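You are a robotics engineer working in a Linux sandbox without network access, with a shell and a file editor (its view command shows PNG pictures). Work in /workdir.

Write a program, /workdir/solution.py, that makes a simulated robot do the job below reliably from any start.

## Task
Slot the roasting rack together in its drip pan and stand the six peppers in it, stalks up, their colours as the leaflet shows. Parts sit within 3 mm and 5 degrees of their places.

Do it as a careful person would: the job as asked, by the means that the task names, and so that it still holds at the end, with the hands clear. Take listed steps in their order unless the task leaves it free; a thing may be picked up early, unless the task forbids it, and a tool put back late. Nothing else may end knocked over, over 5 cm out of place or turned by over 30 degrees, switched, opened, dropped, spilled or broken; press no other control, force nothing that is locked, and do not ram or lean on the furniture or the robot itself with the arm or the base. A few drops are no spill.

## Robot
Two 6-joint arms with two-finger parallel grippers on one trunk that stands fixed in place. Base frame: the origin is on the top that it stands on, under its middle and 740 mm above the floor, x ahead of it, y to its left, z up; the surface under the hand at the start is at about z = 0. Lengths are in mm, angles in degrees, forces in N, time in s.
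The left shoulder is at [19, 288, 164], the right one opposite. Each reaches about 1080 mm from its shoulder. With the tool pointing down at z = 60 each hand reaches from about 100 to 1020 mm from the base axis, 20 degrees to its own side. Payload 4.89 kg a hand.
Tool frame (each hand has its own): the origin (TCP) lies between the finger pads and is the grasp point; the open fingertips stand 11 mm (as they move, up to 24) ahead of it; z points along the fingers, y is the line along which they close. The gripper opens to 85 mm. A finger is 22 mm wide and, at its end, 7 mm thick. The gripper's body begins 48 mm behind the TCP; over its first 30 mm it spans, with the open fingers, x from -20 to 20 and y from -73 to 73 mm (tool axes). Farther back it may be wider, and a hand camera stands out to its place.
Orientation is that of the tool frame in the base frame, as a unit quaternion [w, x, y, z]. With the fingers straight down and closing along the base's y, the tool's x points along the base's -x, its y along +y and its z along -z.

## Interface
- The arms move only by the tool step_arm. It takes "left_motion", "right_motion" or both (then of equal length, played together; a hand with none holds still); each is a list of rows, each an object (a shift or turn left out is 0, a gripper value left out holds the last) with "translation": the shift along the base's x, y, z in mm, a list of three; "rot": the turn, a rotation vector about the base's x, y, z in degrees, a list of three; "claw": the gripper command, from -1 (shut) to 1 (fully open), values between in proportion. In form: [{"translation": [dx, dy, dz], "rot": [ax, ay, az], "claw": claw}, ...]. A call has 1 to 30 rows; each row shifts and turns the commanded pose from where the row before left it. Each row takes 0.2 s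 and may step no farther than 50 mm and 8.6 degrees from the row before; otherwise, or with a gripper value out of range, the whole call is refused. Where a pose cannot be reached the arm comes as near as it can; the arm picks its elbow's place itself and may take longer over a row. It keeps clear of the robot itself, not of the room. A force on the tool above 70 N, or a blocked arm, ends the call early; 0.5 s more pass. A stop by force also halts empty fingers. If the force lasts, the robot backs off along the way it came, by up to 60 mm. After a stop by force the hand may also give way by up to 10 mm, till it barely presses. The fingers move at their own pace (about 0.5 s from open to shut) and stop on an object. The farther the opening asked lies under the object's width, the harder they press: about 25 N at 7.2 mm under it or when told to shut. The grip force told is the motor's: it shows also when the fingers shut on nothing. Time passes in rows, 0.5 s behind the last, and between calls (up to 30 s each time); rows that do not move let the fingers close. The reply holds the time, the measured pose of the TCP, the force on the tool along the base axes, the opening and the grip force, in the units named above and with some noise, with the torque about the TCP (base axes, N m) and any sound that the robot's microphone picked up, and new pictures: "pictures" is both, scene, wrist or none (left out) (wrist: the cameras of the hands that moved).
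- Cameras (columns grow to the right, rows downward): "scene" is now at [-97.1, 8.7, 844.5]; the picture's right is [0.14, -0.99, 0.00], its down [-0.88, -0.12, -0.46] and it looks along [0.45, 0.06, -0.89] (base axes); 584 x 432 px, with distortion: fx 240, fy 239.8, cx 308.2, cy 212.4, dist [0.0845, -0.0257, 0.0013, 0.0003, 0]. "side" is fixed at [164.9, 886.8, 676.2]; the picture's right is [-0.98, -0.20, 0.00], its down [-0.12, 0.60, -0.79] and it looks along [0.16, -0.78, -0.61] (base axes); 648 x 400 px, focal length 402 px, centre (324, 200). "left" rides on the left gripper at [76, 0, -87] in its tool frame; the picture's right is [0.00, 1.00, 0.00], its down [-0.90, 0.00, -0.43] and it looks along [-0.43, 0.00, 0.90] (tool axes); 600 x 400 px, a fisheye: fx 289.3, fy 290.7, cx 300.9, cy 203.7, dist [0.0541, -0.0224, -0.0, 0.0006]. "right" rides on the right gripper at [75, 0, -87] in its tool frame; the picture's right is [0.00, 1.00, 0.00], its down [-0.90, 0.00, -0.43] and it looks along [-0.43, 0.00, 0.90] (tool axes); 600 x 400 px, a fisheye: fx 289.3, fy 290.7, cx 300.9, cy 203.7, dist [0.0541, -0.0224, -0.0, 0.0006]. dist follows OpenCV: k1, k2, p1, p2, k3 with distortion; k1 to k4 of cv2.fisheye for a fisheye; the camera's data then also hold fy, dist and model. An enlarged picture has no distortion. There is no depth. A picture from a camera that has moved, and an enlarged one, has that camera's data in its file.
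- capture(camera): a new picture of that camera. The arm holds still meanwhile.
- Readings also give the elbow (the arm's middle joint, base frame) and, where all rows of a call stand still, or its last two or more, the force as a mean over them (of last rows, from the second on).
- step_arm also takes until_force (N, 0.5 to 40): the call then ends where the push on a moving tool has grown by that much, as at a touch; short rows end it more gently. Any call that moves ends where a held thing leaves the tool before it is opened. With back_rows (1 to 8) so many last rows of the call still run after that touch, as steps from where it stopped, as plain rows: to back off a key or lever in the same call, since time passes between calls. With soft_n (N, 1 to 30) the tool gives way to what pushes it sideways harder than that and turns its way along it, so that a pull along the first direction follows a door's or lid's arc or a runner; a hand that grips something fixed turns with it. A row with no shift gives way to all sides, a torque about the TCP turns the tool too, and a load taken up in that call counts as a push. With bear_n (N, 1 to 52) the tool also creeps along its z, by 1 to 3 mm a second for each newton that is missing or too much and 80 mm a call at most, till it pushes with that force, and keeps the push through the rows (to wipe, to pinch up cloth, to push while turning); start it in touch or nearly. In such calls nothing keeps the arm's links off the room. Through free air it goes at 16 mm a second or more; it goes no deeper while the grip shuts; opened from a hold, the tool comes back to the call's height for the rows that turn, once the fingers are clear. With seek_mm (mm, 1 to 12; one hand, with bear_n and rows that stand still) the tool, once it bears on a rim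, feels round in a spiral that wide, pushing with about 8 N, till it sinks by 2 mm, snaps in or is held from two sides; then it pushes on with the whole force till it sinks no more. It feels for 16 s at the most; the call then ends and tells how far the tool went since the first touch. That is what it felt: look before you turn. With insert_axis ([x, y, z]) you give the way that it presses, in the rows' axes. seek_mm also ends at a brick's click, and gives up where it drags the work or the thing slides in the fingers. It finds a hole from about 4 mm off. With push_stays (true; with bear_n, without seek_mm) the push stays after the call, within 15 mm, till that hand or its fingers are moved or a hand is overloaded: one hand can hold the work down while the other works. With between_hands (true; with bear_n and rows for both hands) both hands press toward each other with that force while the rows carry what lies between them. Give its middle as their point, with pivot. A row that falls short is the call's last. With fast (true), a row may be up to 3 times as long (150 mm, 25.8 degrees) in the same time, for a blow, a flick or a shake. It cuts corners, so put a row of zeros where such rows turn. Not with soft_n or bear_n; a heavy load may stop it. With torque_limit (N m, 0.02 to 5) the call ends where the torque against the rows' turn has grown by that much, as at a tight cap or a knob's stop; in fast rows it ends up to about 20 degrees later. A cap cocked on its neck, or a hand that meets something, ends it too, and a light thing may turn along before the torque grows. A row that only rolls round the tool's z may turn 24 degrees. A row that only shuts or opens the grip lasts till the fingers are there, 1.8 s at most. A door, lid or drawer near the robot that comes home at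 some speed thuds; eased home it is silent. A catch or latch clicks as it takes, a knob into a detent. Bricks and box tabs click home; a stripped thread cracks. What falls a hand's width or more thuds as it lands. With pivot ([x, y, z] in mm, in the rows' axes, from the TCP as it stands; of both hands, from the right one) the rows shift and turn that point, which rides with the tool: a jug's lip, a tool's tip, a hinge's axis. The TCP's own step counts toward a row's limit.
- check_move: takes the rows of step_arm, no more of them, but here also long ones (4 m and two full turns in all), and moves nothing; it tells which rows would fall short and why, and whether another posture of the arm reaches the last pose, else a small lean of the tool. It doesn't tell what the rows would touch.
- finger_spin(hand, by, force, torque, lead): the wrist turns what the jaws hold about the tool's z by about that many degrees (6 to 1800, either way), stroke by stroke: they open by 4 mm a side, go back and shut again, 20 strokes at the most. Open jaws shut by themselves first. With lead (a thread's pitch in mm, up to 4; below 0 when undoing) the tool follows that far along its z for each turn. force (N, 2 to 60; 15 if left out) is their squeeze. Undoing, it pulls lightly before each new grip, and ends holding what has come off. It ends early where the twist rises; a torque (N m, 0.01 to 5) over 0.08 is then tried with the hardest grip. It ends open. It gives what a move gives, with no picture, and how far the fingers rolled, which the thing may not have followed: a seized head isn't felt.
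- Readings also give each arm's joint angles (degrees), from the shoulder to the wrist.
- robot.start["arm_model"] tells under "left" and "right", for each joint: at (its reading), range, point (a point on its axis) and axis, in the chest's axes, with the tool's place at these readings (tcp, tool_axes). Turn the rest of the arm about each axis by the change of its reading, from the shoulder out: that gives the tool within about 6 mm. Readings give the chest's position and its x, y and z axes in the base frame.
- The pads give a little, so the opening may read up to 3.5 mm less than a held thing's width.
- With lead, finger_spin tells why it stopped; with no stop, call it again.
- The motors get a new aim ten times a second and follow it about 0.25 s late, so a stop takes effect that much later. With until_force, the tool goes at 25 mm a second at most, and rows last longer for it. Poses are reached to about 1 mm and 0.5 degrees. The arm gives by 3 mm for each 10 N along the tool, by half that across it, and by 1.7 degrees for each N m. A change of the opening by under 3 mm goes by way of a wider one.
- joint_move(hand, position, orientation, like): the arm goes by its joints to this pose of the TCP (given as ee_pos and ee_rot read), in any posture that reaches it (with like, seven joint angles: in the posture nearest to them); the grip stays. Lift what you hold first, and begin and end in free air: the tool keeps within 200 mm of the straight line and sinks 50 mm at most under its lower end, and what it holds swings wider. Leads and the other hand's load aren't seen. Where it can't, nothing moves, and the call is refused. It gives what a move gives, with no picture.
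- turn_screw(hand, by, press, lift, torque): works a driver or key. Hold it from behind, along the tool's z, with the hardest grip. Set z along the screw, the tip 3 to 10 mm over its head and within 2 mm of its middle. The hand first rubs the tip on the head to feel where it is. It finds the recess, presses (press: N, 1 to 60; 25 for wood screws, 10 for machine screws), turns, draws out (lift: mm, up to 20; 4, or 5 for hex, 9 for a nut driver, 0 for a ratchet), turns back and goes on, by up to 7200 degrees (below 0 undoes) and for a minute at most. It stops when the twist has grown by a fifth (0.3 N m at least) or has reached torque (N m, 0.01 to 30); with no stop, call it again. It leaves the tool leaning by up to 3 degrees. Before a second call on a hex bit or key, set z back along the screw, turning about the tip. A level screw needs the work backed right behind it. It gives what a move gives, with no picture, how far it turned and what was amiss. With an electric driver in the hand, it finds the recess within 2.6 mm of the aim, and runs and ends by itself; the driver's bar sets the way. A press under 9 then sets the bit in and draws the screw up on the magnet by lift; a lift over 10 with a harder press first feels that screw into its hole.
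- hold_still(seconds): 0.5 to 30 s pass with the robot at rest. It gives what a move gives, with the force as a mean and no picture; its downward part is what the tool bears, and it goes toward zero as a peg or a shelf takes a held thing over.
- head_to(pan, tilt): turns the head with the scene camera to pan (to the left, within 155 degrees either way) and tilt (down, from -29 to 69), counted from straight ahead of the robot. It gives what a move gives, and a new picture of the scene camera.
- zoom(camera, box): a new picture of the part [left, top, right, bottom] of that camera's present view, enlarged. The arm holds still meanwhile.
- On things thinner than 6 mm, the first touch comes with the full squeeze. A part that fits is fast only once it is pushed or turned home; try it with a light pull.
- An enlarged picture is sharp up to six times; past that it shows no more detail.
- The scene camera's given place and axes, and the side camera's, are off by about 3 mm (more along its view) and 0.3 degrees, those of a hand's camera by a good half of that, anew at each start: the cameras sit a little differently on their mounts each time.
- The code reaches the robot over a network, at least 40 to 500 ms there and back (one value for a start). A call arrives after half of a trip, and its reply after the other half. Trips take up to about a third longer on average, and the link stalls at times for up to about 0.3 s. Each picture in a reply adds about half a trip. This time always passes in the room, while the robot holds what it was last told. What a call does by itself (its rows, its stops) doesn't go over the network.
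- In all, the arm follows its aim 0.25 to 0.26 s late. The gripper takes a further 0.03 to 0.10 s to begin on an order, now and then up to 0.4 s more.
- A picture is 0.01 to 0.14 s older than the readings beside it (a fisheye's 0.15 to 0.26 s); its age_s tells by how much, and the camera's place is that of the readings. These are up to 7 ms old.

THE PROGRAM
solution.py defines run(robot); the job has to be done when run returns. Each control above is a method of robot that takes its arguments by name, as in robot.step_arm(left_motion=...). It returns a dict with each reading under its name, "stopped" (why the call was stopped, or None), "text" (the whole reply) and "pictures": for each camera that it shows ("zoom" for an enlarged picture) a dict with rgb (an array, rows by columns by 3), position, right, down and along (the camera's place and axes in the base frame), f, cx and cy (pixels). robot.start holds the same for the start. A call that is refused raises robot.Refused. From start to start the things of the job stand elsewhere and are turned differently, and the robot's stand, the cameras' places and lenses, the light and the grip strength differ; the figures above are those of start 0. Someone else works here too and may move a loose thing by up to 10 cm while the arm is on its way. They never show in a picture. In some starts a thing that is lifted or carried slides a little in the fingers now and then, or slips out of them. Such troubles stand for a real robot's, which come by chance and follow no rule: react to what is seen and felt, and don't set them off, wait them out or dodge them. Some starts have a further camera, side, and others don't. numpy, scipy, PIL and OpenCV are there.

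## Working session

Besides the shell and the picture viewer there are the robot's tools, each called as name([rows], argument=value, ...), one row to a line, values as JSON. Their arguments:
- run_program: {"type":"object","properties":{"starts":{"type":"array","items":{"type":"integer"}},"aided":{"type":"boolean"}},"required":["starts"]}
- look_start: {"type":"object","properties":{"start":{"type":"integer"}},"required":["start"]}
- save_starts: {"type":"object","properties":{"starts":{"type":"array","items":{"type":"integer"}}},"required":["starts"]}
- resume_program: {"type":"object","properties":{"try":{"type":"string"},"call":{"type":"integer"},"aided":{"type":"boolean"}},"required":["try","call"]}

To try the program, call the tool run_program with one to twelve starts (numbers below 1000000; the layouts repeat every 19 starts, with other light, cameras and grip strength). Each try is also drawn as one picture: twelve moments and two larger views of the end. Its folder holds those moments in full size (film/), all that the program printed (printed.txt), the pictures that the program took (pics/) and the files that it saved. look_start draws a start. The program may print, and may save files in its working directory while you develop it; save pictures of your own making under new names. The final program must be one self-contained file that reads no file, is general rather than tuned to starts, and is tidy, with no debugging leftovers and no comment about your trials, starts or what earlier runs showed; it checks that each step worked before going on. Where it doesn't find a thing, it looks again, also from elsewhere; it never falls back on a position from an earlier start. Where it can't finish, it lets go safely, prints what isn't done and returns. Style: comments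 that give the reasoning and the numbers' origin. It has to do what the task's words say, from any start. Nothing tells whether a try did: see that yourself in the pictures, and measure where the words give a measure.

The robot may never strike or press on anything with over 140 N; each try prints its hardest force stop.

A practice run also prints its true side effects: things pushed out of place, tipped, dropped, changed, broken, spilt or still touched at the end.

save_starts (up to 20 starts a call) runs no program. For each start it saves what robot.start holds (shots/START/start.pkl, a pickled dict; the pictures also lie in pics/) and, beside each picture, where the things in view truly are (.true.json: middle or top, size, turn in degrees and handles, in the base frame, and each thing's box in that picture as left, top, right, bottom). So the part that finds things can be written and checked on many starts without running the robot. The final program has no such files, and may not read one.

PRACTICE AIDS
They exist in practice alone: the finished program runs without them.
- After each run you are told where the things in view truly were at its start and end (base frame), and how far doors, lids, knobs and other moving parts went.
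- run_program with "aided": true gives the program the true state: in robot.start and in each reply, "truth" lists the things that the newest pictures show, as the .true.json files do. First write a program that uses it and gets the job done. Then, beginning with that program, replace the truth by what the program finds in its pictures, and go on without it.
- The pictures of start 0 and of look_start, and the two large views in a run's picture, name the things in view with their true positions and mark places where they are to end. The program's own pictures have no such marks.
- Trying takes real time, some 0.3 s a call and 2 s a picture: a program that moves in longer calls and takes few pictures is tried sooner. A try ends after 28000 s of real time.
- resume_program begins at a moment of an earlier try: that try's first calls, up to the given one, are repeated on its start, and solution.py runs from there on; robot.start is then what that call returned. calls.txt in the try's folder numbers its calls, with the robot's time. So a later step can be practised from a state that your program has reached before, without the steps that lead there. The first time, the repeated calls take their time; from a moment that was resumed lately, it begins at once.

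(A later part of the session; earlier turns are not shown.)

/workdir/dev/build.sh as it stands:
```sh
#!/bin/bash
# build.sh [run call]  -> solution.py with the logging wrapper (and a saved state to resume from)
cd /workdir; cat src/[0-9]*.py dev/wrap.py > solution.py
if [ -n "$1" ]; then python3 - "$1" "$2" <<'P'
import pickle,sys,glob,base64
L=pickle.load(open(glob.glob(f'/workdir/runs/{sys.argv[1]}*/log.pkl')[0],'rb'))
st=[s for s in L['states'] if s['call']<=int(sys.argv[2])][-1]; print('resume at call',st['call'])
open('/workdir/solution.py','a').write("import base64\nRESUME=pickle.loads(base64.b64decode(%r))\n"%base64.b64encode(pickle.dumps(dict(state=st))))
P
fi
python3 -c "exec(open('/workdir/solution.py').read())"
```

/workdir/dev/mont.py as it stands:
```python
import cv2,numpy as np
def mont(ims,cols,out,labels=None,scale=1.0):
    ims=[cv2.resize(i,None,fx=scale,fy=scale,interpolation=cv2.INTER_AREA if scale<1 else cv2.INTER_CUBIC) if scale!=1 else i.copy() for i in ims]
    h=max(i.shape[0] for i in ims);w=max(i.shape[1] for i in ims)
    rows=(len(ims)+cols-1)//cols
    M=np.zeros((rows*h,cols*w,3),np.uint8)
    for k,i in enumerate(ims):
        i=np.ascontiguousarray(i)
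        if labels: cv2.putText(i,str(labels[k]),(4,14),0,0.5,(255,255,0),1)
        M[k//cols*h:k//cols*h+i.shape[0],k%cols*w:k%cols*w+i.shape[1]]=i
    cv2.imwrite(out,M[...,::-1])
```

View /tmp/ends030.png

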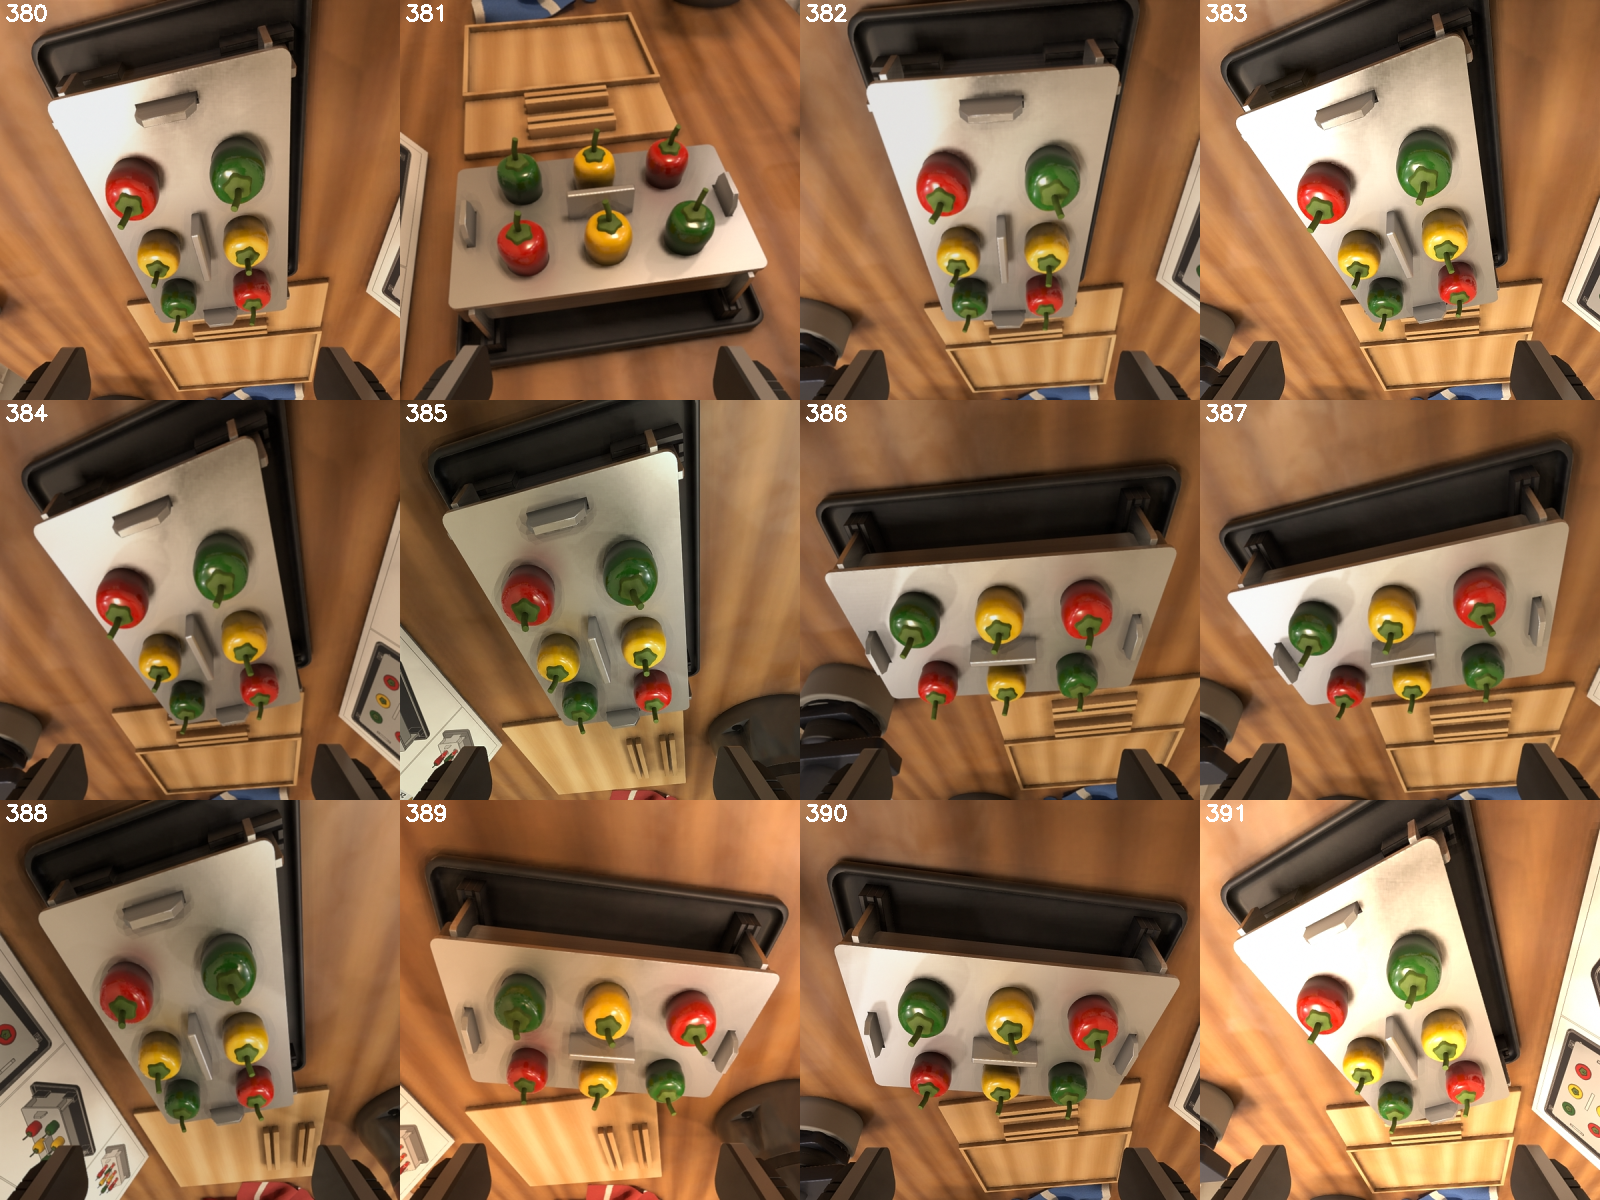

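run_program(starts=[392,393,394,395,396,397,398,51234,273645,480017,731902,999331])

```text
start 392: the program ran to its end; ended at 1196 s after 561 calls; force stops 0; side effects: none; picture: runs/031_start392/film.png
truly, at the start (base frame, mm): drip pan middle [96.0, 186.0, 13.0], turned -160.0 degrees; rack end middle [290.0, -10.0, 51.0], turned 0.0 degrees; rack rail middle [190.0, 455.0, 26.0], turned -90.0 degrees; rack end middle [290.0, -57.0, 51.0], turned 0.0 degrees; rack rail middle [238.0, 455.0, 26.0], turned -90.0 degrees; holed plate middle [413.0, 465.0, 24.0], turned 177.0 degrees; red pepper middle [348.0, -173.0, 24.0], turned -4.0 degrees; yellow pepper middle [232.0, -120.0, 24.0], turned 4.0 degrees; green pepper middle [232.0, -226.0, 24.0], turned 3.0 degrees; green pepper middle [348.0, -120.0, 24.0], turned -175.0 degrees; yellow pepper middle [348.0, -226.0, 24.0], turned 178.0 degrees; red pepper middle [232.0, -173.0, 24.0], turned 174.0 degrees; roasting rack leaflet middle [531.0, 154.0, 133.0], turned -90.0 degrees; pepper board middle [290.0, -125.0, 12.0], turned -90.0 degrees; blue dish cloth middle [281.0, -372.0, 19.0]
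truly, at the end (base frame, mm): drip pan middle [96.0, 186.0, 13.0], turned -160.0 degrees; rack end middle [6.0, 154.0, 46.0], turned 110.0 degrees; rack rail middle [114.0, 134.0, 49.0], turned 20.0 degrees; rack end middle [185.0, 217.0, 46.0], turned 110.0 degrees; rack rail middle [78.0, 237.0, 49.0], turned 20.0 degrees; holed plate middle [96.0, 185.0, 79.0], turned 20.0 degrees; red pepper middle [54.0, 136.0, 67.0], turned -160.0 degrees; yellow pepper middle [86.0, 215.0, 67.0], turned 101.0 degrees; green pepper middle [160.0, 174.0, 67.0], turned 99.0 degrees; green pepper middle [33.0, 197.0, 67.0], turned 99.0 degrees; yellow pepper middle [107.0, 155.0, 67.0], turned 118.0 degrees; red pepper middle [138.0, 234.0, 67.0], turned 102.0 degrees
The rack is built and the peppers stand in it.

start 393: the program ran to its end; ended at 634 s after 398 calls; force stops 0; side effects: none; picture: runs/031_start393/film.png
truly, at the start (base frame, mm): drip pan middle [308.0, 165.0, 13.0], turned -96.0 degrees; rack end middle [290.0, -10.0, 51.0], turned 0.0 degrees; rack rail middle [190.0, 455.0, 26.0], turned -90.0 degrees; rack end middle [290.0, -57.0, 51.0], turned 0.0 degrees; rack rail middle [238.0, 455.0, 26.0], turned -90.0 degrees; holed plate middle [340.0, 455.0, 24.0], turned -90.0 degrees; red pepper middle [348.0, -173.0, 24.0], turned -4.0 degrees; yellow pepper middle [232.0, -120.0, 24.0], turned 4.0 degrees; green pepper middle [232.0, -226.0, 24.0], turned 3.0 degrees; green pepper middle [348.0, -120.0, 24.0], turned -175.0 degrees; yellow pepper middle [348.0, -226.0, 24.0], turned 178.0 degrees; red pepper middle [232.0, -173.0, 24.0], turned 174.0 degrees; roasting rack leaflet middle [559.0, 207.0, 133.0], turned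 -91.0 degrees; pepper board middle [290.0, -125.0, 12.0], turned -90.0 degrees; blue dish cloth middle [281.0, -372.0, 19.0]
truly, at the end (base frame, mm): drip pan middle [308.0, 165.0, 13.0], turned -96.0 degrees; rack end middle [298.0, 70.0, 46.0], turned -6.0 degrees; rack rail middle [190.0, 455.0, 26.0], turned -90.0 degrees; rack end middle [319.0, 259.0, 46.0], turned -6.0 degrees; rack rail middle [362.0, 158.0, 49.0], turned -96.0 degrees; holed plate middle [340.0, 455.0, 24.0], turned -90.0 degrees; red pepper middle [348.0, -173.0, 24.0], turned -4.0 degrees; yellow pepper middle [232.0, -120.0, 24.0], turned 4.0 degrees; green pepper middle [232.0, -226.0, 24.0], turned 3.0 degrees; green pepper middle [348.0, -120.0, 24.0], turned -175.0 degrees; yellow pepper middle [348.0, -226.0, 24.0], turned 178.0 degrees; red pepper middle [232.0, -173.0, 24.0], turned 174.0 degrees
truly, parts that move: door lever turns from 0 (shut) to 40 (open) degrees: -0 at the start, -0 to -0 on the way, -0 at the end
One rail is nowhere to be seen.
Not in place: rail, plate, green pepper, yellow pepper, red pepper, red pepper, yellow pepper, green pepper.

start 394: the program ran to its end; ended at 985 s after 568 calls; force stops 0; side effects: none; picture: runs/031_start394/film.png
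truly, at the start (base frame, mm): drip pan middle [272.0, 178.0, 13.0], turned -23.0 degrees; rack end middle [284.0, -8.0, 51.0], turned 1.0 degrees; rack rail middle [192.0, 464.0, 26.0], turned -93.0 degrees; rack end middle [285.0, -55.0, 51.0], turned 1.0 degrees; rack rail middle [240.0, 461.0, 26.0], turned -93.0 degrees; holed plate middle [342.0, 456.0, 24.0], turned -93.0 degrees; red pepper middle [346.0, -170.0, 24.0], turned -3.0 degrees; yellow pepper middle [229.0, -120.0, 24.0], turned 5.0 degrees; green pepper middle [231.0, -226.0, 24.0], turned 4.0 degrees; green pepper middle [345.0, -117.0, 24.0], turned -174.0 degrees; yellow pepper middle [347.0, -223.0, 24.0], turned 179.0 degrees; red pepper middle [230.0, -173.0, 24.0], turned 175.0 degrees; roasting rack leaflet middle [548.0, 145.0, 133.0], turned -93.0 degrees; pepper board middle [287.0, -123.0, 12.0], turned -89.0 degrees; blue dish cloth middle [281.0, -372.0, 19.0]
truly, at the end (base frame, mm): drip pan middle [272.0, 178.0, 13.0], turned -23.0 degrees; rack end middle [185.0, 216.0, 46.0], turned 67.0 degrees; rack rail middle [251.0, 130.0, 49.0], turned -23.0 degrees; rack end middle [359.0, 142.0, 46.0], turned 67.0 degrees; rack rail middle [293.0, 228.0, 49.0], turned -23.0 degrees; holed plate middle [272.0, 178.0, 79.0], turned -23.0 degrees; red pepper middle [208.0, 171.0, 67.0], turned 81.0 degrees; yellow pepper middle [285.0, 208.0, 67.0], turned -139.0 degrees; green pepper middle [311.0, 127.0, 67.0], turned 98.0 degrees; green pepper middle [233.0, 230.0, 67.0], turned 79.0 degrees; yellow pepper middle [260.0, 149.0, 67.0], turned 99.0 degrees; red pepper middle [336.0, 186.0, 67.0], turned 115.0 degrees
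The rack is built and the peppers stand in it.

start 395: the program ran to its end; ended at 965 s after 570 calls; force stops 0; side effects: none; picture: runs/031_start395/film.png
truly, at the start (base frame, mm): drip pan middle [279.0, 173.0, 13.0], turned -98.0 degrees; rack end middle [285.0, -8.0, 51.0], turned 1.0 degrees; rack rail middle [190.0, 460.0, 26.0], turned -88.0 degrees; rack end middle [286.0, -55.0, 51.0], turned 1.0 degrees; rack rail middle [238.0, 462.0, 26.0], turned -88.0 degrees; holed plate middle [340.0, 466.0, 24.0], turned -88.0 degrees; red pepper middle [345.0, -171.0, 24.0], turned -3.0 degrees; yellow pepper middle [228.0, -119.0, 24.0], turned 5.0 degrees; green pepper middle [229.0, -225.0, 24.0], turned 4.0 degrees; green pepper middle [345.0, -118.0, 24.0], turned -174.0 degrees; yellow pepper middle [346.0, -224.0, 24.0], turned 179.0 degrees; red pepper middle [229.0, -172.0, 24.0], turned 175.0 degrees; roasting rack leaflet middle [544.0, 154.0, 133.0], turned -88.0 degrees; pepper board middle [287.0, -123.0, 12.0], turned -89.0 degrees
truly, at the end (base frame, mm): drip pan middle [279.0, 174.0, 13.0], turned -98.0 degrees; rack end middle [292.0, 268.0, 46.0], turned 172.0 degrees; rack rail middle [226.0, 181.0, 49.0], turned -98.0 degrees; rack end middle [267.0, 79.0, 46.0], turned -8.0 degrees; rack rail middle [333.0, 166.0, 49.0], turned -98.0 degrees; holed plate middle [280.0, 173.0, 79.0], turned -98.0 degrees; red pepper middle [256.0, 233.0, 67.0], turned -180.0 degrees; yellow pepper middle [312.0, 169.0, 67.0], turned 141.0 degrees; green pepper middle [241.0, 122.0, 67.0], turned 101.0 degrees; green pepper middle [319.0, 225.0, 67.0], turned -139.0 degrees; yellow pepper middle [248.0, 178.0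, 67.0], turned 39.0 degrees; red pepper middle [304.0, 114.0, 67.0], turned 117.0 degrees
Setback: the rail has shifted too far for this grasp.
Setback: the rail has slid too far for this hand-over.
The rack is built and the peppers stand in it.

start 396: the program ran to its end; ended at 914 s after 555 calls; force stops 0; side effects: none; picture: runs/031_start396/film.png
truly, at the start (base frame, mm): drip pan middle [262.0, 178.0, 13.0], turned 89.0 degrees; rack end middle [290.0, -10.0, 51.0], turned 0.0 degrees; rack rail middle [192.0, 461.0, 26.0], turned -91.0 degrees; rack end middle [290.0, -57.0, 51.0], turned 0.0 degrees; rack rail middle [240.0, 461.0, 26.0], turned -91.0 degrees; holed plate middle [342.0, 460.0, 24.0], turned -91.0 degrees; red pepper middle [348.0, -173.0, 24.0], turned -4.0 degrees; yellow pepper middle [232.0, -120.0, 24.0], turned 4.0 degrees; green pepper middle [232.0, -226.0, 24.0], turned 3.0 degrees; green pepper middle [348.0, -120.0, 24.0], turned -175.0 degrees; yellow pepper middle [348.0, -226.0, 24.0], turned 178.0 degrees; red pepper middle [232.0, -173.0, 24.0], turned 174.0 degrees; roasting rack leaflet middle [559.0, 178.0, 133.0], turned -88.0 degrees; blue dish cloth middle [281.0, -372.0, 19.0]; pepper board middle [290.0, -125.0, 12.0], turned -90.0 degrees; rack board middle [292.0, 460.0, 11.0], turned -91.0 degrees
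truly, at the end (base frame, mm): drip pan middle [262.0, 178.0, 13.0], turned 89.0 degrees; rack end middle [262.0, 273.0, 46.0], turned 179.0 degrees; rack rail middle [207.0, 178.0, 49.0], turned -90.0 degrees; rack end middle [261.0, 83.0, 46.0], turned -1.0 degrees; rack rail middle [315.0, 178.0, 49.0], turned -91.0 degrees; holed plate middle [261.0, 177.0, 79.0], turned -91.0 degrees; red pepper middle [230.0, 234.0, 67.0], turned -177.0 degrees; yellow pepper middle [229.0, 177.0, 67.0], turned -180.0 degrees; green pepper middle [229.0, 122.0, 67.0], turned 101.0 degrees; green pepper middle [294.0, 233.0, 67.0], turned 180.0 degrees; yellow pepper middle [293.0, 177.0, 67.0], turned -127.0 degrees; red pepper middle [293.0, 121.0, 67.0], turned 116.0 degrees
The rack is built and the peppers stand in it.

start 397: the program ran to its end; ended at 907 s after 506 calls; force stops 0; side effects: none; picture: runs/031_start397/film.png
truly, at the start (base frame, mm): drip pan middle [301.0, 118.0, 13.0], turned -155.0 degrees; rack end middle [340.0, -60.0, 51.0], turned 0.0 degrees; rack rail middle [228.0, 421.0, 26.0], turned -97.0 degrees; rack end middle [340.0, -107.0, 51.0], turned 0.0 degrees; rack rail middle [275.0, 414.0, 26.0], turned -97.0 degrees; holed plate middle [377.0, 401.0, 24.0], turned -97.0 degrees; red pepper middle [398.0, -223.0, 24.0], turned -4.0 degrees; yellow pepper middle [282.0, -170.0, 24.0], turned 4.0 degrees; green pepper middle [282.0, -276.0, 24.0], turned 3.0 degrees; green pepper middle [398.0, -170.0, 24.0], turned -175.0 degrees; yellow pepper middle [398.0, -276.0, 24.0], turned 178.0 degrees; red pepper middle [282.0, -223.0, 24.0], turned 174.0 degrees; roasting rack leaflet middle [607.0, 98.0, 133.0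], turned -91.0 degrees; blue dish cloth middle [331.0, -422.0, 19.0]; pepper board middle [340.0, -175.0, 12.0], turned -90.0 degrees; rack board middle [327.0, 408.0, 11.0], turned -97.0 degrees
truly, at the end (base frame, mm): drip pan middle [301.0, 118.0, 13.0], turned -155.0 degrees; rack end middle [387.0, 158.0, 46.0], turned 115.0 degrees; rack rail middle [323.0, 70.0, 49.0], turned -155.0 degrees; rack end middle [214.0, 78.0, 46.0], turned 115.0 degrees; rack rail middle [277.0, 167.0, 49.0], turned -155.0 degrees; holed plate middle [300.0, 119.0, 79.0], turned -155.0 degrees; red pepper middle [263.0, 66.0, 67.0], turned 60.0 degrees; yellow pepper middle [286.0, 148.0, 67.0], turned 122.0 degrees; green pepper middle [236.0, 124.0, 67.0], turned 120.0 degrees; green pepper middle [364.0, 113.0, 67.0], turned 102.0 degrees; yellow pepper middle [313.0, 90.0, 67.0], turned 118.0 degrees; red pepper middle [337.0, 171.0, 67.0], turned -101.0 degrees
The rack is built and the peppers stand in it.

start 398: the program ran to its end; ended at 989 s after 566 calls; force stops 0; side effects: none; picture: runs/031_start398/film.png
truly, at the start (base frame, mm): drip pan middle [237.0, 188.0, 13.0], turned -180.0 degrees; rack end middle [290.0, -10.0, 51.0], turned 0.0 degrees; rack rail middle [186.0, 459.0, 26.0], turned -87.0 degrees; rack end middle [290.0, -57.0, 51.0], turned 0.0 degrees; rack rail middle [234.0, 461.0, 26.0], turned -87.0 degrees; holed plate middle [391.0, 507.0, 24.0], turned 174.0 degrees; red pepper middle [348.0, -173.0, 24.0], turned -4.0 degrees; yellow pepper middle [232.0, -120.0, 24.0], turned 4.0 degrees; green pepper middle [232.0, -226.0, 24.0], turned 3.0 degrees; green pepper middle [348.0, -120.0, 24.0],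 turned -175.0 degrees; yellow pepper middle [348.0, -226.0, 24.0], turned 178.0 degrees; red pepper middle [232.0, -173.0, 24.0], turned 174.0 degrees; roasting rack leaflet middle [540.0, 172.0, 133.0], turned -87.0 degrees
truly, at the end (base frame, mm): drip pan middle [237.0, 188.0, 13.0], turned -180.0 degrees; rack end middle [332.0, 188.0, 46.0], turned 90.0 degrees; rack rail middle [238.0, 133.0, 49.0], turned 0.0 degrees; rack end middle [142.0, 187.0, 46.0], turned 90.0 degrees; rack rail middle [237.0, 241.0, 49.0], turned 0.0 degrees; holed plate middle [236.0, 187.0, 79.0], turned -180.0 degrees; red pepper middle [180.0, 155.0, 67.0], turned 79.0 degrees; yellow pepper middle [236.0, 219.0, 67.0], turned 100.0 degrees; green pepper middle [292.0, 155.0, 67.0], turned 101.0 degrees; green pepper middle [180.0, 219.0, 67.0], turned 81.0 degrees; yellow pepper middle [236.0, 155.0, 67.0], turned 119.0 degrees; red pepper middle [292.0, 219.0, 67.0], turned 121.0 degrees
The rack is built and the peppers stand in it.

start 51234: the program ran to its end; ended at 1178 s after 559 calls; force stops 0; side effects: none; picture: runs/031_start51234/film.png
truly, at the start (base frame, mm): drip pan middle [280.0, 155.0, 13.0], turned -17.0 degrees; rack end middle [292.0, -11.0, 51.0], turned 0.0 degrees; rack rail middle [194.0, 461.0, 26.0], turned -86.0 degrees; rack end middle [292.0, -58.0, 51.0], turned 0.0 degrees; rack rail middle [242.0, 464.0, 26.0], turned -86.0 degrees; holed plate middle [341.0, 500.0, 24.0], turned -75.0 degrees; red pepper middle [350.0, -174.0, 24.0], turned -4.0 degrees; yellow pepper middle [234.0, -121.0, 24.0], turned 4.0 degrees; green pepper middle [234.0, -227.0, 24.0], turned 3.0 degrees; green pepper middle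 [350.0, -121.0, 24.0], turned -175.0 degrees; yellow pepper middle [350.0, -227.0, 24.0], turned 178.0 degrees; red pepper middle [234.0, -174.0, 24.0], turned 174.0 degrees; roasting rack leaflet middle [559.0, 157.0, 133.0], turned -91.0 degrees; blue dish cloth middle [281.0, -372.0, 19.0]
truly, at the end (base frame, mm): drip pan middle [280.0, 155.0, 13.0], turned -17.0 degrees; rack end middle [189.0, 182.0, 46.0], turned 73.0 degrees; rack rail middle [264.0, 104.0, 49.0], turned -17.0 degrees; rack end middle [371.0, 128.0, 46.0], turned 73.0 degrees; rack rail middle [295.0, 207.0, 49.0], turned -17.0 degrees; holed plate middle [280.0, 155.0, 79.0], turned 163.0 degrees; red pepper middle [217.0, 140.0, 67.0], turned 58.0 degrees; yellow pepper middle [289.0, 185.0, 67.0], turned -118.0 degrees; green pepper middle [324.0, 108.0, 67.0], turned 81.0 degrees; green pepper middle [235.0, 202.0, 67.0], turned 82.0 degrees; yellow pepper middle [271.0, 124.0, 67.0], turned 98.0 degrees; red pepper middle [343.0, 170.0, 67.0], turned 119.0 degrees
The rack is built and the peppers stand in it.

start 273645: the program ran to its end; ended at 912 s after 513 calls; force stops 0; side effects: none; picture: runs/031_start273645/film.png
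truly, at the start (base frame, mm): drip pan middle [285.0, 120.0, 13.0], turned 3.0 degrees; rack end middle [340.0, -60.0, 51.0], turned 0.0 degrees; rack rail middle [231.0, 402.0, 26.0], turned -95.0 degrees; rack end middle [340.0, -107.0, 51.0], turned 0.0 degrees; rack rail middle [279.0, 397.0, 26.0], turned -95.0 degrees; holed plate middle [380.0, 388.0, 24.0], turned -95.0 degrees; red pepper middle [398.0, -223.0, 24.0], turned -4.0 degrees; yellow pepper middle [282.0, -170.0, 24.0], turned 4.0 degrees; green pepper middle [282.0, -276.0, 24.0], turned 3.0 degrees; green pepper middle [398.0, -170.0, 24.0], turned -175.0 degrees; yellow pepper middle [398.0, -276.0, 24.0], turned 178.0 degrees; red pepper middle [282.0, -223.0, 24.0], turned 174.0 degrees; roasting rack leaflet middle [582.0, 144.0, 133.0], turned -90.0 degrees; blue dish cloth middle [331.0, -422.0, 19.0]; pepper board middle [340.0, -175.0, 12.0], turned -90.0 degrees
truly, at the end (base frame, mm): drip pan middle [285.0, 120.0, 13.0], turned 3.0 degrees; rack end middle [380.0, 125.0, 46.0], turned 93.0 degrees; rack rail middle [288.0, 66.0, 49.0], turned -177.0 degrees; rack end middle [190.0, 115.0, 46.0], turned 93.0 degrees; rack rail middle [282.0, 173.0, 49.0], turned -177.0 degrees; holed plate middle [285.0, 119.0, 79.0], turned -177.0 degrees; red pepper middle [230.0, 84.0, 67.0], turned 57.0 degrees; yellow pepper middle [283.0, 151.0, 67.0], turned 96.0 degrees; green pepper middle [227.0, 148.0, 67.0], turned 100.0 degrees; green pepper middle [342.0, 90.0, 67.0], turned 80.0 degrees; yellow pepper middle [286.0, 87.0, 67.0], turned 101.0 degrees; red pepper middle [339.0, 154.0, 67.0], turned -115.0 degrees
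The rack is built and the peppers stand in it.

start 480017: the program ran to its end; ended at 1104 s after 596 calls; force stops 0; side effects: none; picture: runs/031_start480017/film.png
truly, at the start (base frame, mm): drip pan middle [339.0, 125.0, 13.0], turned -1.0 degrees; rack end middle [340.0, -60.0, 51.0], turned 0.0 degrees; rack rail middle [240.0, 405.0, 26.0], turned -90.0 degrees; rack end middle [340.0, -107.0, 51.0], turned 0.0 degrees; rack rail middle [288.0, 405.0, 26.0], turned -90.0 degrees; holed plate middle [415.0, 406.0, 24.0], turned 92.0 degrees; red pepper middle [398.0, -223.0, 24.0], turned -4.0 degrees; yellow pepper middle [282.0, -170.0, 24.0], turned 4.0 degrees; green pepper middle [282.0, -276.0, 24.0], turned 3.0 degrees; green pepper middle [398.0, -170.0, 24.0], turned -175.0 degrees; yellow pepper middle [398.0, -276.0, 24.0], turned 178.0 degrees; red pepper middle [282.0, -223.0, 24.0], turned 174.0 degrees; roasting rack leaflet middle [605.0, 155.0, 133.0], turned -91.0 degrees; blue dish cloth middle [331.0, -422.0, 19.0]
truly, at the end (base frame, mm): drip pan middle [339.0, 125.0, 13.0], turned -1.0 degrees; rack end middle [244.0, 128.0, 46.0], turned 89.0 degrees; rack rail middle [338.0, 72.0, 49.0], turned -1.0 degrees; rack end middle [434.0, 124.0, 46.0], turned 89.0 degrees; rack rail middle [340.0, 180.0, 49.0], turned -1.0 degrees; holed plate middle [339.0, 127.0, 79.0], turned -1.0 degrees; red pepper middle [282.0, 96.0, 67.0], turned 60.0 degrees; yellow pepper middle [339.0, 159.0, 67.0], turned -117.0 degrees; green pepper middle [394.0, 93.0, 67.0], turned 100.0 degrees; green pepper middle [283.0, 160.0, 67.0], turned 80.0 degrees; yellow pepper middle [338.0, 95.0, 67.0], turned 116.0 degrees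; red pepper middle [395.0, 157.0, 67.0], turned -102.0 degrees
Setback: the end has slipped out of the left hand.
The rack is built and the peppers stand in it.

start 731902: the program ran to its end; ended at 959 s after 509 calls; force stops 0; side effects: none; picture: runs/031_start731902/film.png
truly, at the start (base frame, mm): drip pan middle [321.0, 165.0, 13.0], turned -83.0 degrees; rack end middle [340.0, -10.0, 51.0], turned 0.0 degrees; rack rail middle [244.0, 468.0, 26.0], turned -92.0 degrees; rack end middle [340.0, -57.0, 51.0], turned 0.0 degrees; rack rail middle [292.0, 466.0, 26.0], turned -92.0 degrees; holed plate middle [484.0, 477.0, 23.0], turned 0.0 degrees; red pepper middle [398.0, -173.0, 24.0], turned -4.0 degrees; yellow pepper middle [282.0, -120.0, 24.0], turned 4.0 degrees; green pepper middle [282.0, -226.0, 24.0], turned 3.0 degrees; green pepper middle [398.0, -120.0, 24.0], turned -175.0 degrees; yellow pepper middle [398.0, -226.0, 24.0], turned 178.0 degrees; red pepper middle [282.0, -173.0, 24.0], turned 174.0 degrees; roasting rack leaflet middle [594.0, 172.0, 133.0], turned -90.0 degrees; pepper board middle [340.0, -125.0, 12.0], turned -90.0 degrees; blue dish cloth middle [331.0, -372.0, 19.0]
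truly, at the end (base frame, mm): drip pan middle [321.0, 165.0, 13.0], turned -83.0 degrees; rack end middle [309.0, 260.0, 46.0], turned 7.0 degrees; rack rail middle [375.0, 172.0, 49.0], turned -83.0 degrees; rack end middle [333.0, 71.0, 46.0], turned 7.0 degrees; rack rail middle [268.0, 159.0, 49.0], turned -83.0 degrees; holed plate middle [321.0, 166.0, 79.0], turned -83.0 degrees; red pepper middle [282.0, 217.0, 67.0], turned 106.0 degrees; yellow pepper middle [289.0, 162.0, 67.0], turned 26.0 degrees; green pepper middle [297.0, 106.0, 67.0], turned 100.0 degrees; green pepper middle [345.0, 226.0, 67.0], turned 100.0 degrees; yellow pepper middle [353.0, 170.0, 67.0], turned -133.0 degrees; red pepper middle [360.0, 115.0, 67.0], turned 45.0 degrees
The rack is built and the peppers stand in it.

start 999331: the program ran to its end; ended at 945 s after 533 calls; force stops 0; side effects: none; picture: runs/031_start999331/film.png
truly, at the start (base frame, mm): drip pan middle [285.0, 120.0, 13.0], turned 3.0 degrees; rack end middle [340.0, -60.0, 51.0], turned 0.0 degrees; rack rail middle [231.0, 402.0, 26.0], turned -95.0 degrees; rack end middle [340.0, -107.0, 51.0], turned 0.0 degrees; rack rail middle [279.0, 397.0, 26.0], turned -95.0 degrees; holed plate middle [380.0, 388.0, 24.0], turned -95.0 degrees; red pepper middle [398.0, -223.0, 24.0], turned -4.0 degrees; yellow pepper middle [282.0, -170.0, 24.0], turned 4.0 degrees; green pepper middle [282.0, -276.0, 24.0], turned 3.0 degrees; green pepper middle [398.0, -170.0, 24.0], turned -175.0 degrees; yellow pepper middle [398.0, -276.0, 24.0], turned 178.0 degrees; red pepper middle [282.0, -223.0, 24.0], turned 174.0 degrees; roasting rack leaflet middle [582.0, 144.0, 133.0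], turned -90.0 degrees; rack board middle [331.0, 393.0, 11.0], turned -95.0 degrees; blue dish cloth middle [331.0, -422.0, 19.0]; pepper board middle [340.0, -175.0, 12.0], turned -90.0 degrees
truly, at the end (base frame, mm): drip pan middle [285.0, 120.0, 13.0], turned 3.0 degrees; rack end middle [380.0, 125.0, 46.0], turned 93.0 degrees; rack rail middle [288.0, 66.0, 49.0], turned -177.0 degrees; rack end middle [191.0, 115.0, 46.0], turned 93.0 degrees; rack rail middle [283.0, 174.0, 49.0], turned -177.0 degrees; holed plate middle [286.0, 121.0, 79.0], turned -177.0 degrees; red pepper middle [232.0, 86.0, 67.0], turned 60.0 degrees; yellow pepper middle [284.0, 153.0, 67.0], turned 100.0 degrees; green pepper middle [229.0, 150.0, 67.0], turned 101.0 degrees; green pepper middle [344.0, 91.0, 67.0], turned 79.0 degrees; yellow pepper middle [288.0, 89.0, 67.0], turned 99.0 degrees; red pepper middle [340.0, 155.0, 67.0], turned -102.0 degrees
The rack is built and the peppers stand in it.
```

```bash
cd /workdir; dev/build.sh; sed -n 80,200p dev/wrap.py; cat dev/rp.py; cat dev/sum.sh
```

```text
wrap(Hand,'feel',lambda r,b,h,goal,force,step:r and print('     touch f%.0f short %.1f'%(force,apart(h.pose,goal)[0]),D.last[h.side+'_wrist_force']))
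wrap(Job,'accept',lambda r,b,s,p,seat,pics:print(' ==> accept',p.name,r))
def snapshot(job):
    s=job.shop; A=[s.leaflet,s.pan]+s.boards+s.pieces
    seat=lambda p:None if p.seat is None else [q is p.seat for q in SEATS[p.kind]].index(True)
    D.states.append(dict(call=D.calls,t=D.t,parts=[(p.kind,p.colour,p.pose,p.last_seen,seat(p)) for p in A],colours=s.colours,homes=s.homes,hands=[(h.mount,A.index(h.part) if h.part else None,h.grip,h.aim) for h in s.hands]))
wrap(Job,'advance',None,lambda s,*a:snapshot(s))
wrap(Job,'inspect',None,lambda s,*a:(snapshot(s),print(' inspect')))
RESUME=None
wrap(Hand,'is_off',lambda r,b,h,goal:r and print('   OFF',apart(h.pose,goal),D.text[:400].replace('\n',' | ')))
def restore(job,st):
    s=job.shop; s.pieces=[Part(k,c) for k,c,*_ in st['parts'][4:]]; A=[s.leaflet,s.pan]+s.boards+s.pieces
    for p,(k,c,pose,last,seat) in zip(A,st['parts']):
        p.pose,p.last_seen=pose,last
        if seat is not None: p.seat=SEATS[k][seat]; s.pan.riders.append(p)
    s.colours,s.homes=st['colours'],st['homes']
    for h,(m,i,g,aim) in zip(s.hands,st['hands']): h.mount,h.part,h.grip,h.aim,h.asked=m,None if i is None else A[i],g,aim,h.opening-4*(i is not None)
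if_resume=lambda r,b,job,robot:RESUME and restore(job,RESUME['state'])
wrap(Job,'__init__',if_resume)
_run=run
def run(robot):
    D.out=open('log.txt','w'); P=Proxy(robot)
    if RESUME:
        D.calls=RESUME['state']['call']; P.start=dict(P.hold_still(seconds=0.5)); P.start['pictures']={c:P.capture(camera=c)['pictures'][c] for c in('scene','left','right')}
    try:
        _run(P)
        T=P.capture(camera='scene').get('truth') or []
        pan=[t for t in T if t['name']=='drip pan']
        if pan:
            F=inverse(shift(*pan[0]['centre'][:2])@turn(z=pan[0]['yaw']))
            print('FINAL',*['%s%s/%d'%(t['name'].replace('rack ','')[:4],apply(F,t['centre']).round().astype(int),t['tilt']) for t in T if t['name'].endswith(('pepper','end','rail','plate'))])
    except Exception: print('CRASH',traceback.format_exc())
    finally:
        print('cpu %.0f'%time.process_time()); pickle.dump(dict(pics=D.pics,fits=D.fits,states=D.states,moves=D.moves),open('log.pkl','wb'))
# replay of logged pictures and fits
import pickle,glob,time,sys,json,os
from PIL import Image
sys.path.insert(0,'/workdir/dev')
from mont import mont
for f in sorted(glob.glob('/workdir/src/[0-9]*.py')): exec(compile(open(f).read(),f,'exec'))
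np.set_printoptions(precision=2,suppress=True,linewidth=200)
class Run:
    def __init__(s,r):
        s.dir=glob.glob(f'/workdir/runs/{r}')[0]; s.L=pickle.load(open(s.dir+'/log.pkl','rb'))
        fs=sorted((f for f in glob.glob(s.dir+'/pics/*.json') if not f.endswith('.true.json')),key=lambda f:int(os.path.basename(f).split('_')[0]))
        s.files=[f for f in fs if not os.path.basename(f).startswith('000_')]
    def pic(s,i,pose=None,slack=None):
        l=s.L['pics'][i]; off=s.L.get('off',0)
        f=s.files[i+off]; assert l['cam'] in os.path.basename(f),(f,l['cam'],l['call'])
        d=json.load(open(f)); d['rgb']=np.array(Image.open(f[:-4]+'png').convert('RGB'))
        p=Picture(d,l['balls'].astype(float),l['mount']); p.id=i; p.truth=l['truth']; p.file=f
        if pose is not None: p.pose,p.slack=pose,slack
        return p
    def setup(s,n):
        f=s.L['fits'][n]; part=Part(f['kind'],f['colour']); part.pose=f['guess']
        for k,c,seat in f['riders']:
            q=Part(k,c); q.seat=seat; part.riders.append(q)
        part.move_to(f['guess'])
        return f,part,[s.pic(*a) for a in f['pics']]
    def refit(s,n):
        f,part,pics=s.setup(n); return Fit(part,f['guess'],f['free'],pics,f['boxes'])
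def draw(pic,part,pose,boxes=(),scale=1.0,gamma=0.8,crop=True):
    im=np.clip(255*(pic.rgb/255)**gamma,0,255).astype(np.uint8); im=cv2.resize(im,None,fx=scale,fy=scale,interpolation=cv2.INTER_CUBIC)
    p,d,o,t,_=visible_contour(pic,part,pose,boxes)
    if not len(p): return im
    lev,places,w,pix,t=find_edges(pic,part,pose,boxes,2.5)
    m=(w*np.exp(-.5*(places/np.hypot(.5,.6*pix)[:,None])**2)).max(1)/np.where(t,1,.7)
    uv=(pic.project(p)+.5)*scale-.5
    for (u,v),tt,mm in zip(uv,t,m): cv2.circle(im,(int(u*16),int(v*16)),18 if tt else 12,(0,255,0) if mm>.45 else (255,0,0) if tt else (255,0,255),-1,cv2.LINE_AA,4)
    if crop:
        a=np.maximum(uv.min(0)-25,0).astype(int); b=(uv.max(0)+25).astype(int); im=im[a[1]:b[1],a[0]:b[0]]
    return im
def row(ims,h=None):
    h=h or max(i.shape[0] for i in ims)
    return np.hstack([cv2.resize(i,(int(i.shape[1]*h/i.shape[0]),h),interpolation=cv2.INTER_AREA if i.shape[0]>h else cv2.INTER_CUBIC) for i in ims])
def stack(rows):
    w=max(r.shape[1] for r in rows); return np.vstack([np.pad(r,((0,0),(0,w-r.shape[1]),(0,0))) for r in rows])
def save(im,name='/tmp/o.png'): Image.fromarray(im).save(name)
def showfits(R,ns,h=420,redo=False):
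    rows=[]
    for n in ns:
        f,part,pics=R.setup(n); pose=f['pose']; sup=f['support']
        if redo: F=Fit(part,f['guess'],f['free'],pics,f['boxes']); pose=F.pose; sup=F.support
        print(n,f['by'],part.name,'s%.2f -> %.2f'%(f['support'],sup),f['seen'])
        rows.append(row([draw(p,part,pose,f['boxes'],2.0) for p in pics],h))
    save(stack(rows))
if __name__=='__main__':
    showfits(Run(sys.argv[1]),[int(a) for a in sys.argv[2:]],redo=True)
#!/bin/bash
# summary of a batch
for d in /workdir/runs/$1_start*; do echo "== $(basename $d) $(tail -1 $d/log.txt)"; grep "Setback\|FINAL\|CRASH\|Error\|SOUND\|STOP\|CHECK\|Not in\|last look\|nowhere" $d/log.txt | sed -E 's/end\[[^]]*\]\/0 |rail\[[^]]*\]\/0 |hole\[[^]]*\]\/0 //g; s/  +/ /g' | cut -c1-${2:-170}; done
```

run_program(starts=[393,395,385], aided=true)

```text
start 393: the program ran to its end; ended at 860 s after 528 calls; force stops 0; side effects: none; picture: runs/032_start393/film.png
truly, at the start (base frame, mm): drip pan middle [308.0, 165.0, 13.0], turned -96.0 degrees; rack end middle [290.0, -10.0, 51.0], turned 0.0 degrees; rack rail middle [190.0, 455.0, 26.0], turned -90.0 degrees; rack end middle [290.0, -57.0, 51.0], turned 0.0 degrees; rack rail middle [238.0, 455.0, 26.0], turned -90.0 degrees; holed plate middle [340.0, 455.0, 24.0], turned -90.0 degrees; red pepper middle [348.0, -173.0, 24.0], turned -4.0 degrees; yellow pepper middle [232.0, -120.0, 24.0], turned 4.0 degrees; green pepper middle [232.0, -226.0, 24.0], turned 3.0 degrees; green pepper middle [348.0, -120.0, 24.0], turned -175.0 degrees; yellow pepper middle [348.0, -226.0, 24.0], turned 178.0 degrees; red pepper middle [232.0, -173.0, 24.0], turned 174.0 degrees; roasting rack leaflet middle [559.0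, 207.0, 133.0], turned -91.0 degrees; pepper board middle [290.0, -125.0, 12.0], turned -90.0 degrees; blue dish cloth middle [281.0, -372.0, 19.0]
truly, at the end (base frame, mm): drip pan middle [308.0, 165.0, 13.0], turned -96.0 degrees; rack end middle [298.0, 70.0, 46.0], turned -6.0 degrees; rack rail middle [254.0, 170.0, 49.0], turned -96.0 degrees; rack end middle [318.0, 259.0, 46.0], turned -6.0 degrees; rack rail middle [361.0, 159.0, 49.0], turned -96.0 degrees; holed plate middle [308.0, 165.0, 79.0], turned -96.0 degrees; red pepper middle [283.0, 224.0, 67.0], turned 74.0 degrees; yellow pepper middle [340.0, 162.0, 67.0], turned 136.0 degrees; green pepper middle [271.0, 113.0, 67.0], turned 94.0 degrees; green pepper middle [346.0, 217.0, 67.0], turned -136.0 degrees; yellow pepper middle [277.0, 169.0, 67.0], turned 45.0 degrees; red pepper middle [334.0, 106.0, 67.0], turned 134.0 degrees

start 395: the program ran to its end; ended at 927 s after 564 calls; force stops 0; side effects: none; picture: runs/032_start395/film.png
truly, at the start (base frame, mm): drip pan middle [279.0, 173.0, 13.0], turned -98.0 degrees; rack end middle [285.0, -8.0, 51.0], turned 1.0 degrees; rack rail middle [190.0, 460.0, 26.0], turned -88.0 degrees; rack end middle [286.0, -55.0, 51.0], turned 1.0 degrees; rack rail middle [238.0, 462.0, 26.0], turned -88.0 degrees; holed plate middle [340.0, 466.0, 24.0], turned -88.0 degrees; red pepper middle [345.0, -171.0, 24.0], turned -3.0 degrees; yellow pepper middle [228.0, -119.0, 24.0], turned 5.0 degrees; green pepper middle [229.0, -225.0, 24.0], turned 4.0 degrees; green pepper middle [345.0, -118.0, 24.0], turned -174.0 degrees; yellow pepper middle [346.0, -224.0, 24.0], turned 179.0 degrees; red pepper middle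 [229.0, -172.0, 24.0], turned 175.0 degrees; roasting rack leaflet middle [544.0, 154.0, 133.0], turned -88.0 degrees; pepper board middle [287.0, -123.0, 12.0], turned -89.0 degrees
truly, at the end (base frame, mm): drip pan middle [280.0, 174.0, 13.0], turned -98.0 degrees; rack end middle [293.0, 268.0, 46.0], turned -8.0 degrees; rack rail middle [227.0, 181.0, 49.0], turned -98.0 degrees; rack end middle [267.0, 80.0, 46.0], turned -8.0 degrees; rack rail middle [334.0, 166.0, 49.0], turned -98.0 degrees; holed plate middle [281.0, 173.0, 79.0], turned -98.0 degrees; red pepper middle [257.0, 233.0, 67.0], turned 77.0 degrees; yellow pepper middle [312.0, 169.0, 67.0], turned 140.0 degrees; green pepper middle [241.0, 122.0, 67.0], turned 101.0 degrees; green pepper middle [320.0, 224.0, 67.0], turned -140.0 degrees; yellow pepper middle [249.0, 178.0, 67.0], turned 43.0 degrees; red pepper middle [305.0, 113.0, 67.0], turned 120.0 degrees

start 385: the program ran to its end; ended at 1012 s after 550 calls; force stops 0; side effects: none; picture: runs/032_start385/film.png
truly, at the start (base frame, mm): drip pan middle [248.0, 156.0, 13.0], turned 93.0 degrees; rack end middle [290.0, -10.0, 51.0], turned 0.0 degrees; rack rail middle [196.0, 459.0, 26.0], turned -88.0 degrees; rack end middle [290.0, -57.0, 51.0], turned 0.0 degrees; rack rail middle [244.0, 461.0, 26.0], turned -88.0 degrees; holed plate middle [346.0, 464.0, 24.0], turned -88.0 degrees; red pepper middle [348.0, -173.0, 24.0], turned -4.0 degrees; yellow pepper middle [232.0, -120.0, 24.0], turned 4.0 degrees; green pepper middle [232.0, -226.0, 24.0], turned 3.0 degrees; green pepper middle [348.0, -120.0, 24.0], turned -175.0 degrees; yellow pepper middle [348.0, -226.0, 24.0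], turned 178.0 degrees; red pepper middle [232.0, -173.0, 24.0], turned 174.0 degrees; roasting rack leaflet middle [542.0, 183.0, 133.0], turned -90.0 degrees; pepper board middle [290.0, -125.0, 12.0], turned -90.0 degrees; blue dish cloth middle [281.0, -372.0, 19.0]; rack board middle [296.0, 463.0, 11.0], turned -88.0 degrees
truly, at the end (base frame, mm): drip pan middle [248.0, 156.0, 13.0], turned 93.0 degrees; rack end middle [242.0, 251.0, 46.0], turned 3.0 degrees; rack rail middle [194.0, 153.0, 49.0], turned -87.0 degrees; rack end middle [253.0, 61.0, 46.0], turned 3.0 degrees; rack rail middle [301.0, 159.0, 49.0], turned -87.0 degrees; holed plate middle [247.0, 156.0, 79.0], turned -87.0 degrees; red pepper middle [212.0, 210.0, 67.0], turned 177.0 degrees; yellow pepper middle [215.0, 154.0, 67.0], turned -177.0 degrees; green pepper middle [218.0, 98.0, 67.0], turned 105.0 degrees; green pepper middle [276.0, 214.0, 67.0], turned 100.0 degrees; yellow pepper middle [279.0, 158.0, 67.0], turned -118.0 degrees; red pepper middle [282.0, 102.0, 67.0], turned 121.0 degrees
```

```bash
cd /workdir; head -32 runs/032_start393/log.txt | cut -c1-150; ls runs/031_start393/pics | grep png | head -70 | tr '\n' ' '; head -5 runs/031_start393/calls.txt | cut -c1-250; grep -n "capture\|zoom" runs/031_start393/calls.txt | cut -c1-70 | sed -n 14,50p
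```

```text
    7 #7   found leaflet s0.57 n376 at [563.3 205.7 133.0]
    7 #7   found pan s0.79 n343 err[ 1.0  0.0 -0.5] yaw-0.3 lean0.0/0
    7 #8   colours ['green', 'yellow', 'red', 'red', 'yellow', 'green']
   87 #53   calibrated 5 [5, 5] err[ 0.5 -0.1 -0.5] yaw-0.5 lean0.0/0
  120 #72   found plate s0.80 n1070 err[ 0.5 -0.4  0.3] yaw-0.1 lean0.1/0
  120 #72   found end s0.68 n407 err[ 1.1  0.3 -0.1] yaw-0.2 lean0.3/0
  120 #72   found end s0.63 n499 err[ 1.4 -0.1 -0.2] yaw-0.3 lean0.6/0
  120 #72   found rail s0.49 n582 err[ 0.8 -0.3 -0.1] yaw0.0 lean0.6/0
  120 #72   found rail s0.48 n594 err[ 1.0 -0.1 -0.0] yaw-0.1 lean2.0/0
  120 #72   found red pepper s0.79 n146 err[ 0.7  0.9 -0.3] yaw-0.3 lean83.1/83
  120 #72   found yellow pepper s0.69 n152 err[-0.9  0.9 -0.1] yaw-0.5 lean83.1/83
  120 #72   found green pepper s0.78 n133 err[ 1.3  0.4 -0.3] yaw-0.5 lean82.7/83
  120 #72   found red pepper s0.79 n144 err[ 1.0  0.1 -0.3] yaw-0.3 lean82.9/83
  120 #72   found yellow pepper s0.64 n154 err[ 1.4  0.4 -0.2] yaw-0.5 lean82.9/83
  120 #72   found green pepper s0.62 n151 err[ 0.8  0.5 -0.4] yaw-0.6 lean83.1/83
  120 #72   board rack board err[ 0.8 -0.6  0.5] yaw-0.1 lean0.0/0
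  120 #72   board pepper board err[ 0.1  1.0 -0.5] yaw-0.1 lean0.0/0
  134 #74  take end right cost 0 at [291.1 -56.7  50.9] tip [ 0.0  0.0 38.4] dir [  0.0   0.0 -10.0]  cpu 15
  142 #80      fit80 take end s0.65 n254 moved[-0.1  0.8 -0.1] err[ 1.1  1.1 -0.2] yaw-0.2 lean0.3/0
  149 #84      creep False [0.5 0.3 0.8] [-0.1 -0.0 -0.1]
  150 #85    gripped w=4.2
  152 #86  insert right end
  164 #94      fit83(1) measure end s0.57 n273 moved[-0.8  0.3 -1.0] 0.3deg err[ 0.5  0.4 -0.8] yaw-0.5 lean0.5/0
  170 #99      creep False [-0.4 -0.5  1.0] [ 0.0 -0.2  0.0]
  175 #100      touch f4 short 3.0 [-0.4, -0.4, 0.3]
  176 #103      fit86(1) measure end s0.60 n262 moved[0.4 0.1 0.4] 0.2deg err[ 0.8  0.1 -0.3] yaw-0.6 lean0.1/0
  176 #103    lower True height -0.3 w=4.2
  182 #109      fit89 sits end s0.70 n292 moved[-0.5  0.3 -0.3] err[ 0.8  0.5 -0.3] yaw-0.7 lean0.2/0
  182 #109  ==> accept end True
  186 #111  take end right cost 0 at [291.4 -10.1  50.8] tip [ 0.0  0.0 38.4] dir [  0.0   0.0 -10.0]  cpu 17
  194 #116      fit90 take end s0.77 n244 moved[-0.7  1.1 -0.1] err[ 0.7 -0.0 -0.3] yaw-0.2 lean0.2/0
  201 #120      creep False [ 0.0 -0.4  0.2] [-0.1  0.2  0.0]
000_left.png 000_right.png 000_scene.png 000_side.png 006_scene.png 007_left.png 008_right.png 009_zoom.png 015_left.png 020_left.png 025_left.png 030_left.png 035_left.png 043_right.png 050_right.png 055_right.png 059_right.png 064_right.png 069_right.png 074_right.png 082_left.png 087_left.png 094_left.png 100_left.png 106_zoom.png 112_zoom.png 117_zoom.png 121_zoom.png 126_zoom.png 130_zoom.png 137_right.png 143_right.png 147_zoom.png 152_zoom.png 156_zoom.png 161_zoom.png 165_zoom.png 169_zoom.png 176_left.png 182_left.png 186_zoom.png 190_zoom.png 196_zoom.png 200_zoom.png 205_zoom.png 209_zoom.png 216_right.png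 220_right.png 224_zoom.png 228_zoom.png 233_zoom.png 237_zoom.png 241_zoom.png 246_zoom.png 252_left.png 256_left.png 261_zoom.png 265_zoom.png 269_zoom.png 274_zoom.png 278_zoom.png 282_zoom.png 286_left.png 287_zoom.png 301_left.png 302_zoom.png 311_left.png 312_zoom.png 317_left.png 318_zoom.png 1 0.1 s check_move
2 3.7 s step_arm
3 3.8 s check_move
4 7.2 s step_arm
5 7.3 s capture
53:53 86.5 s capture
57:57 92.1 s capture
61:61 100.0 s capture
68:68 112.0 s capture
72:72 119.8 s capture
77:77 138.8 s capture
82:82 148.1 s capture
87:87 160.1 s zoom
92:92 171.6 s zoom
96:96 177.8 s zoom
100:100 182.4 s zoom
104:104 188.3 s zoom
108:108 194.2 s zoom
114:114 203.4 s capture
119:119 212.8 s capture
123:123 219.0 s zoom
127:127 223.3 s zoom
131:131 228.9 s zoom
135:135 234.3 s zoom
139:139 238.6 s zoom
143:143 243.7 s zoom
149:149 254.4 s capture
154:154 263.9 s capture
158:158 271.4 s zoom
162:162 276.0 s zoom
167:167 289.1 s zoom
171:171 294.3 s zoom
175:175 302.2 s zoom
179:179 308.4 s zoom
185:185 317.2 s capture
189:189 321.4 s capture
193:193 328.4 s zoom
197:197 333.0 s zoom
201:201 339.1 s zoom
205:205 344.2 s zoom
209:209 352.4 s zoom
213:213 358.5 s zoom
```

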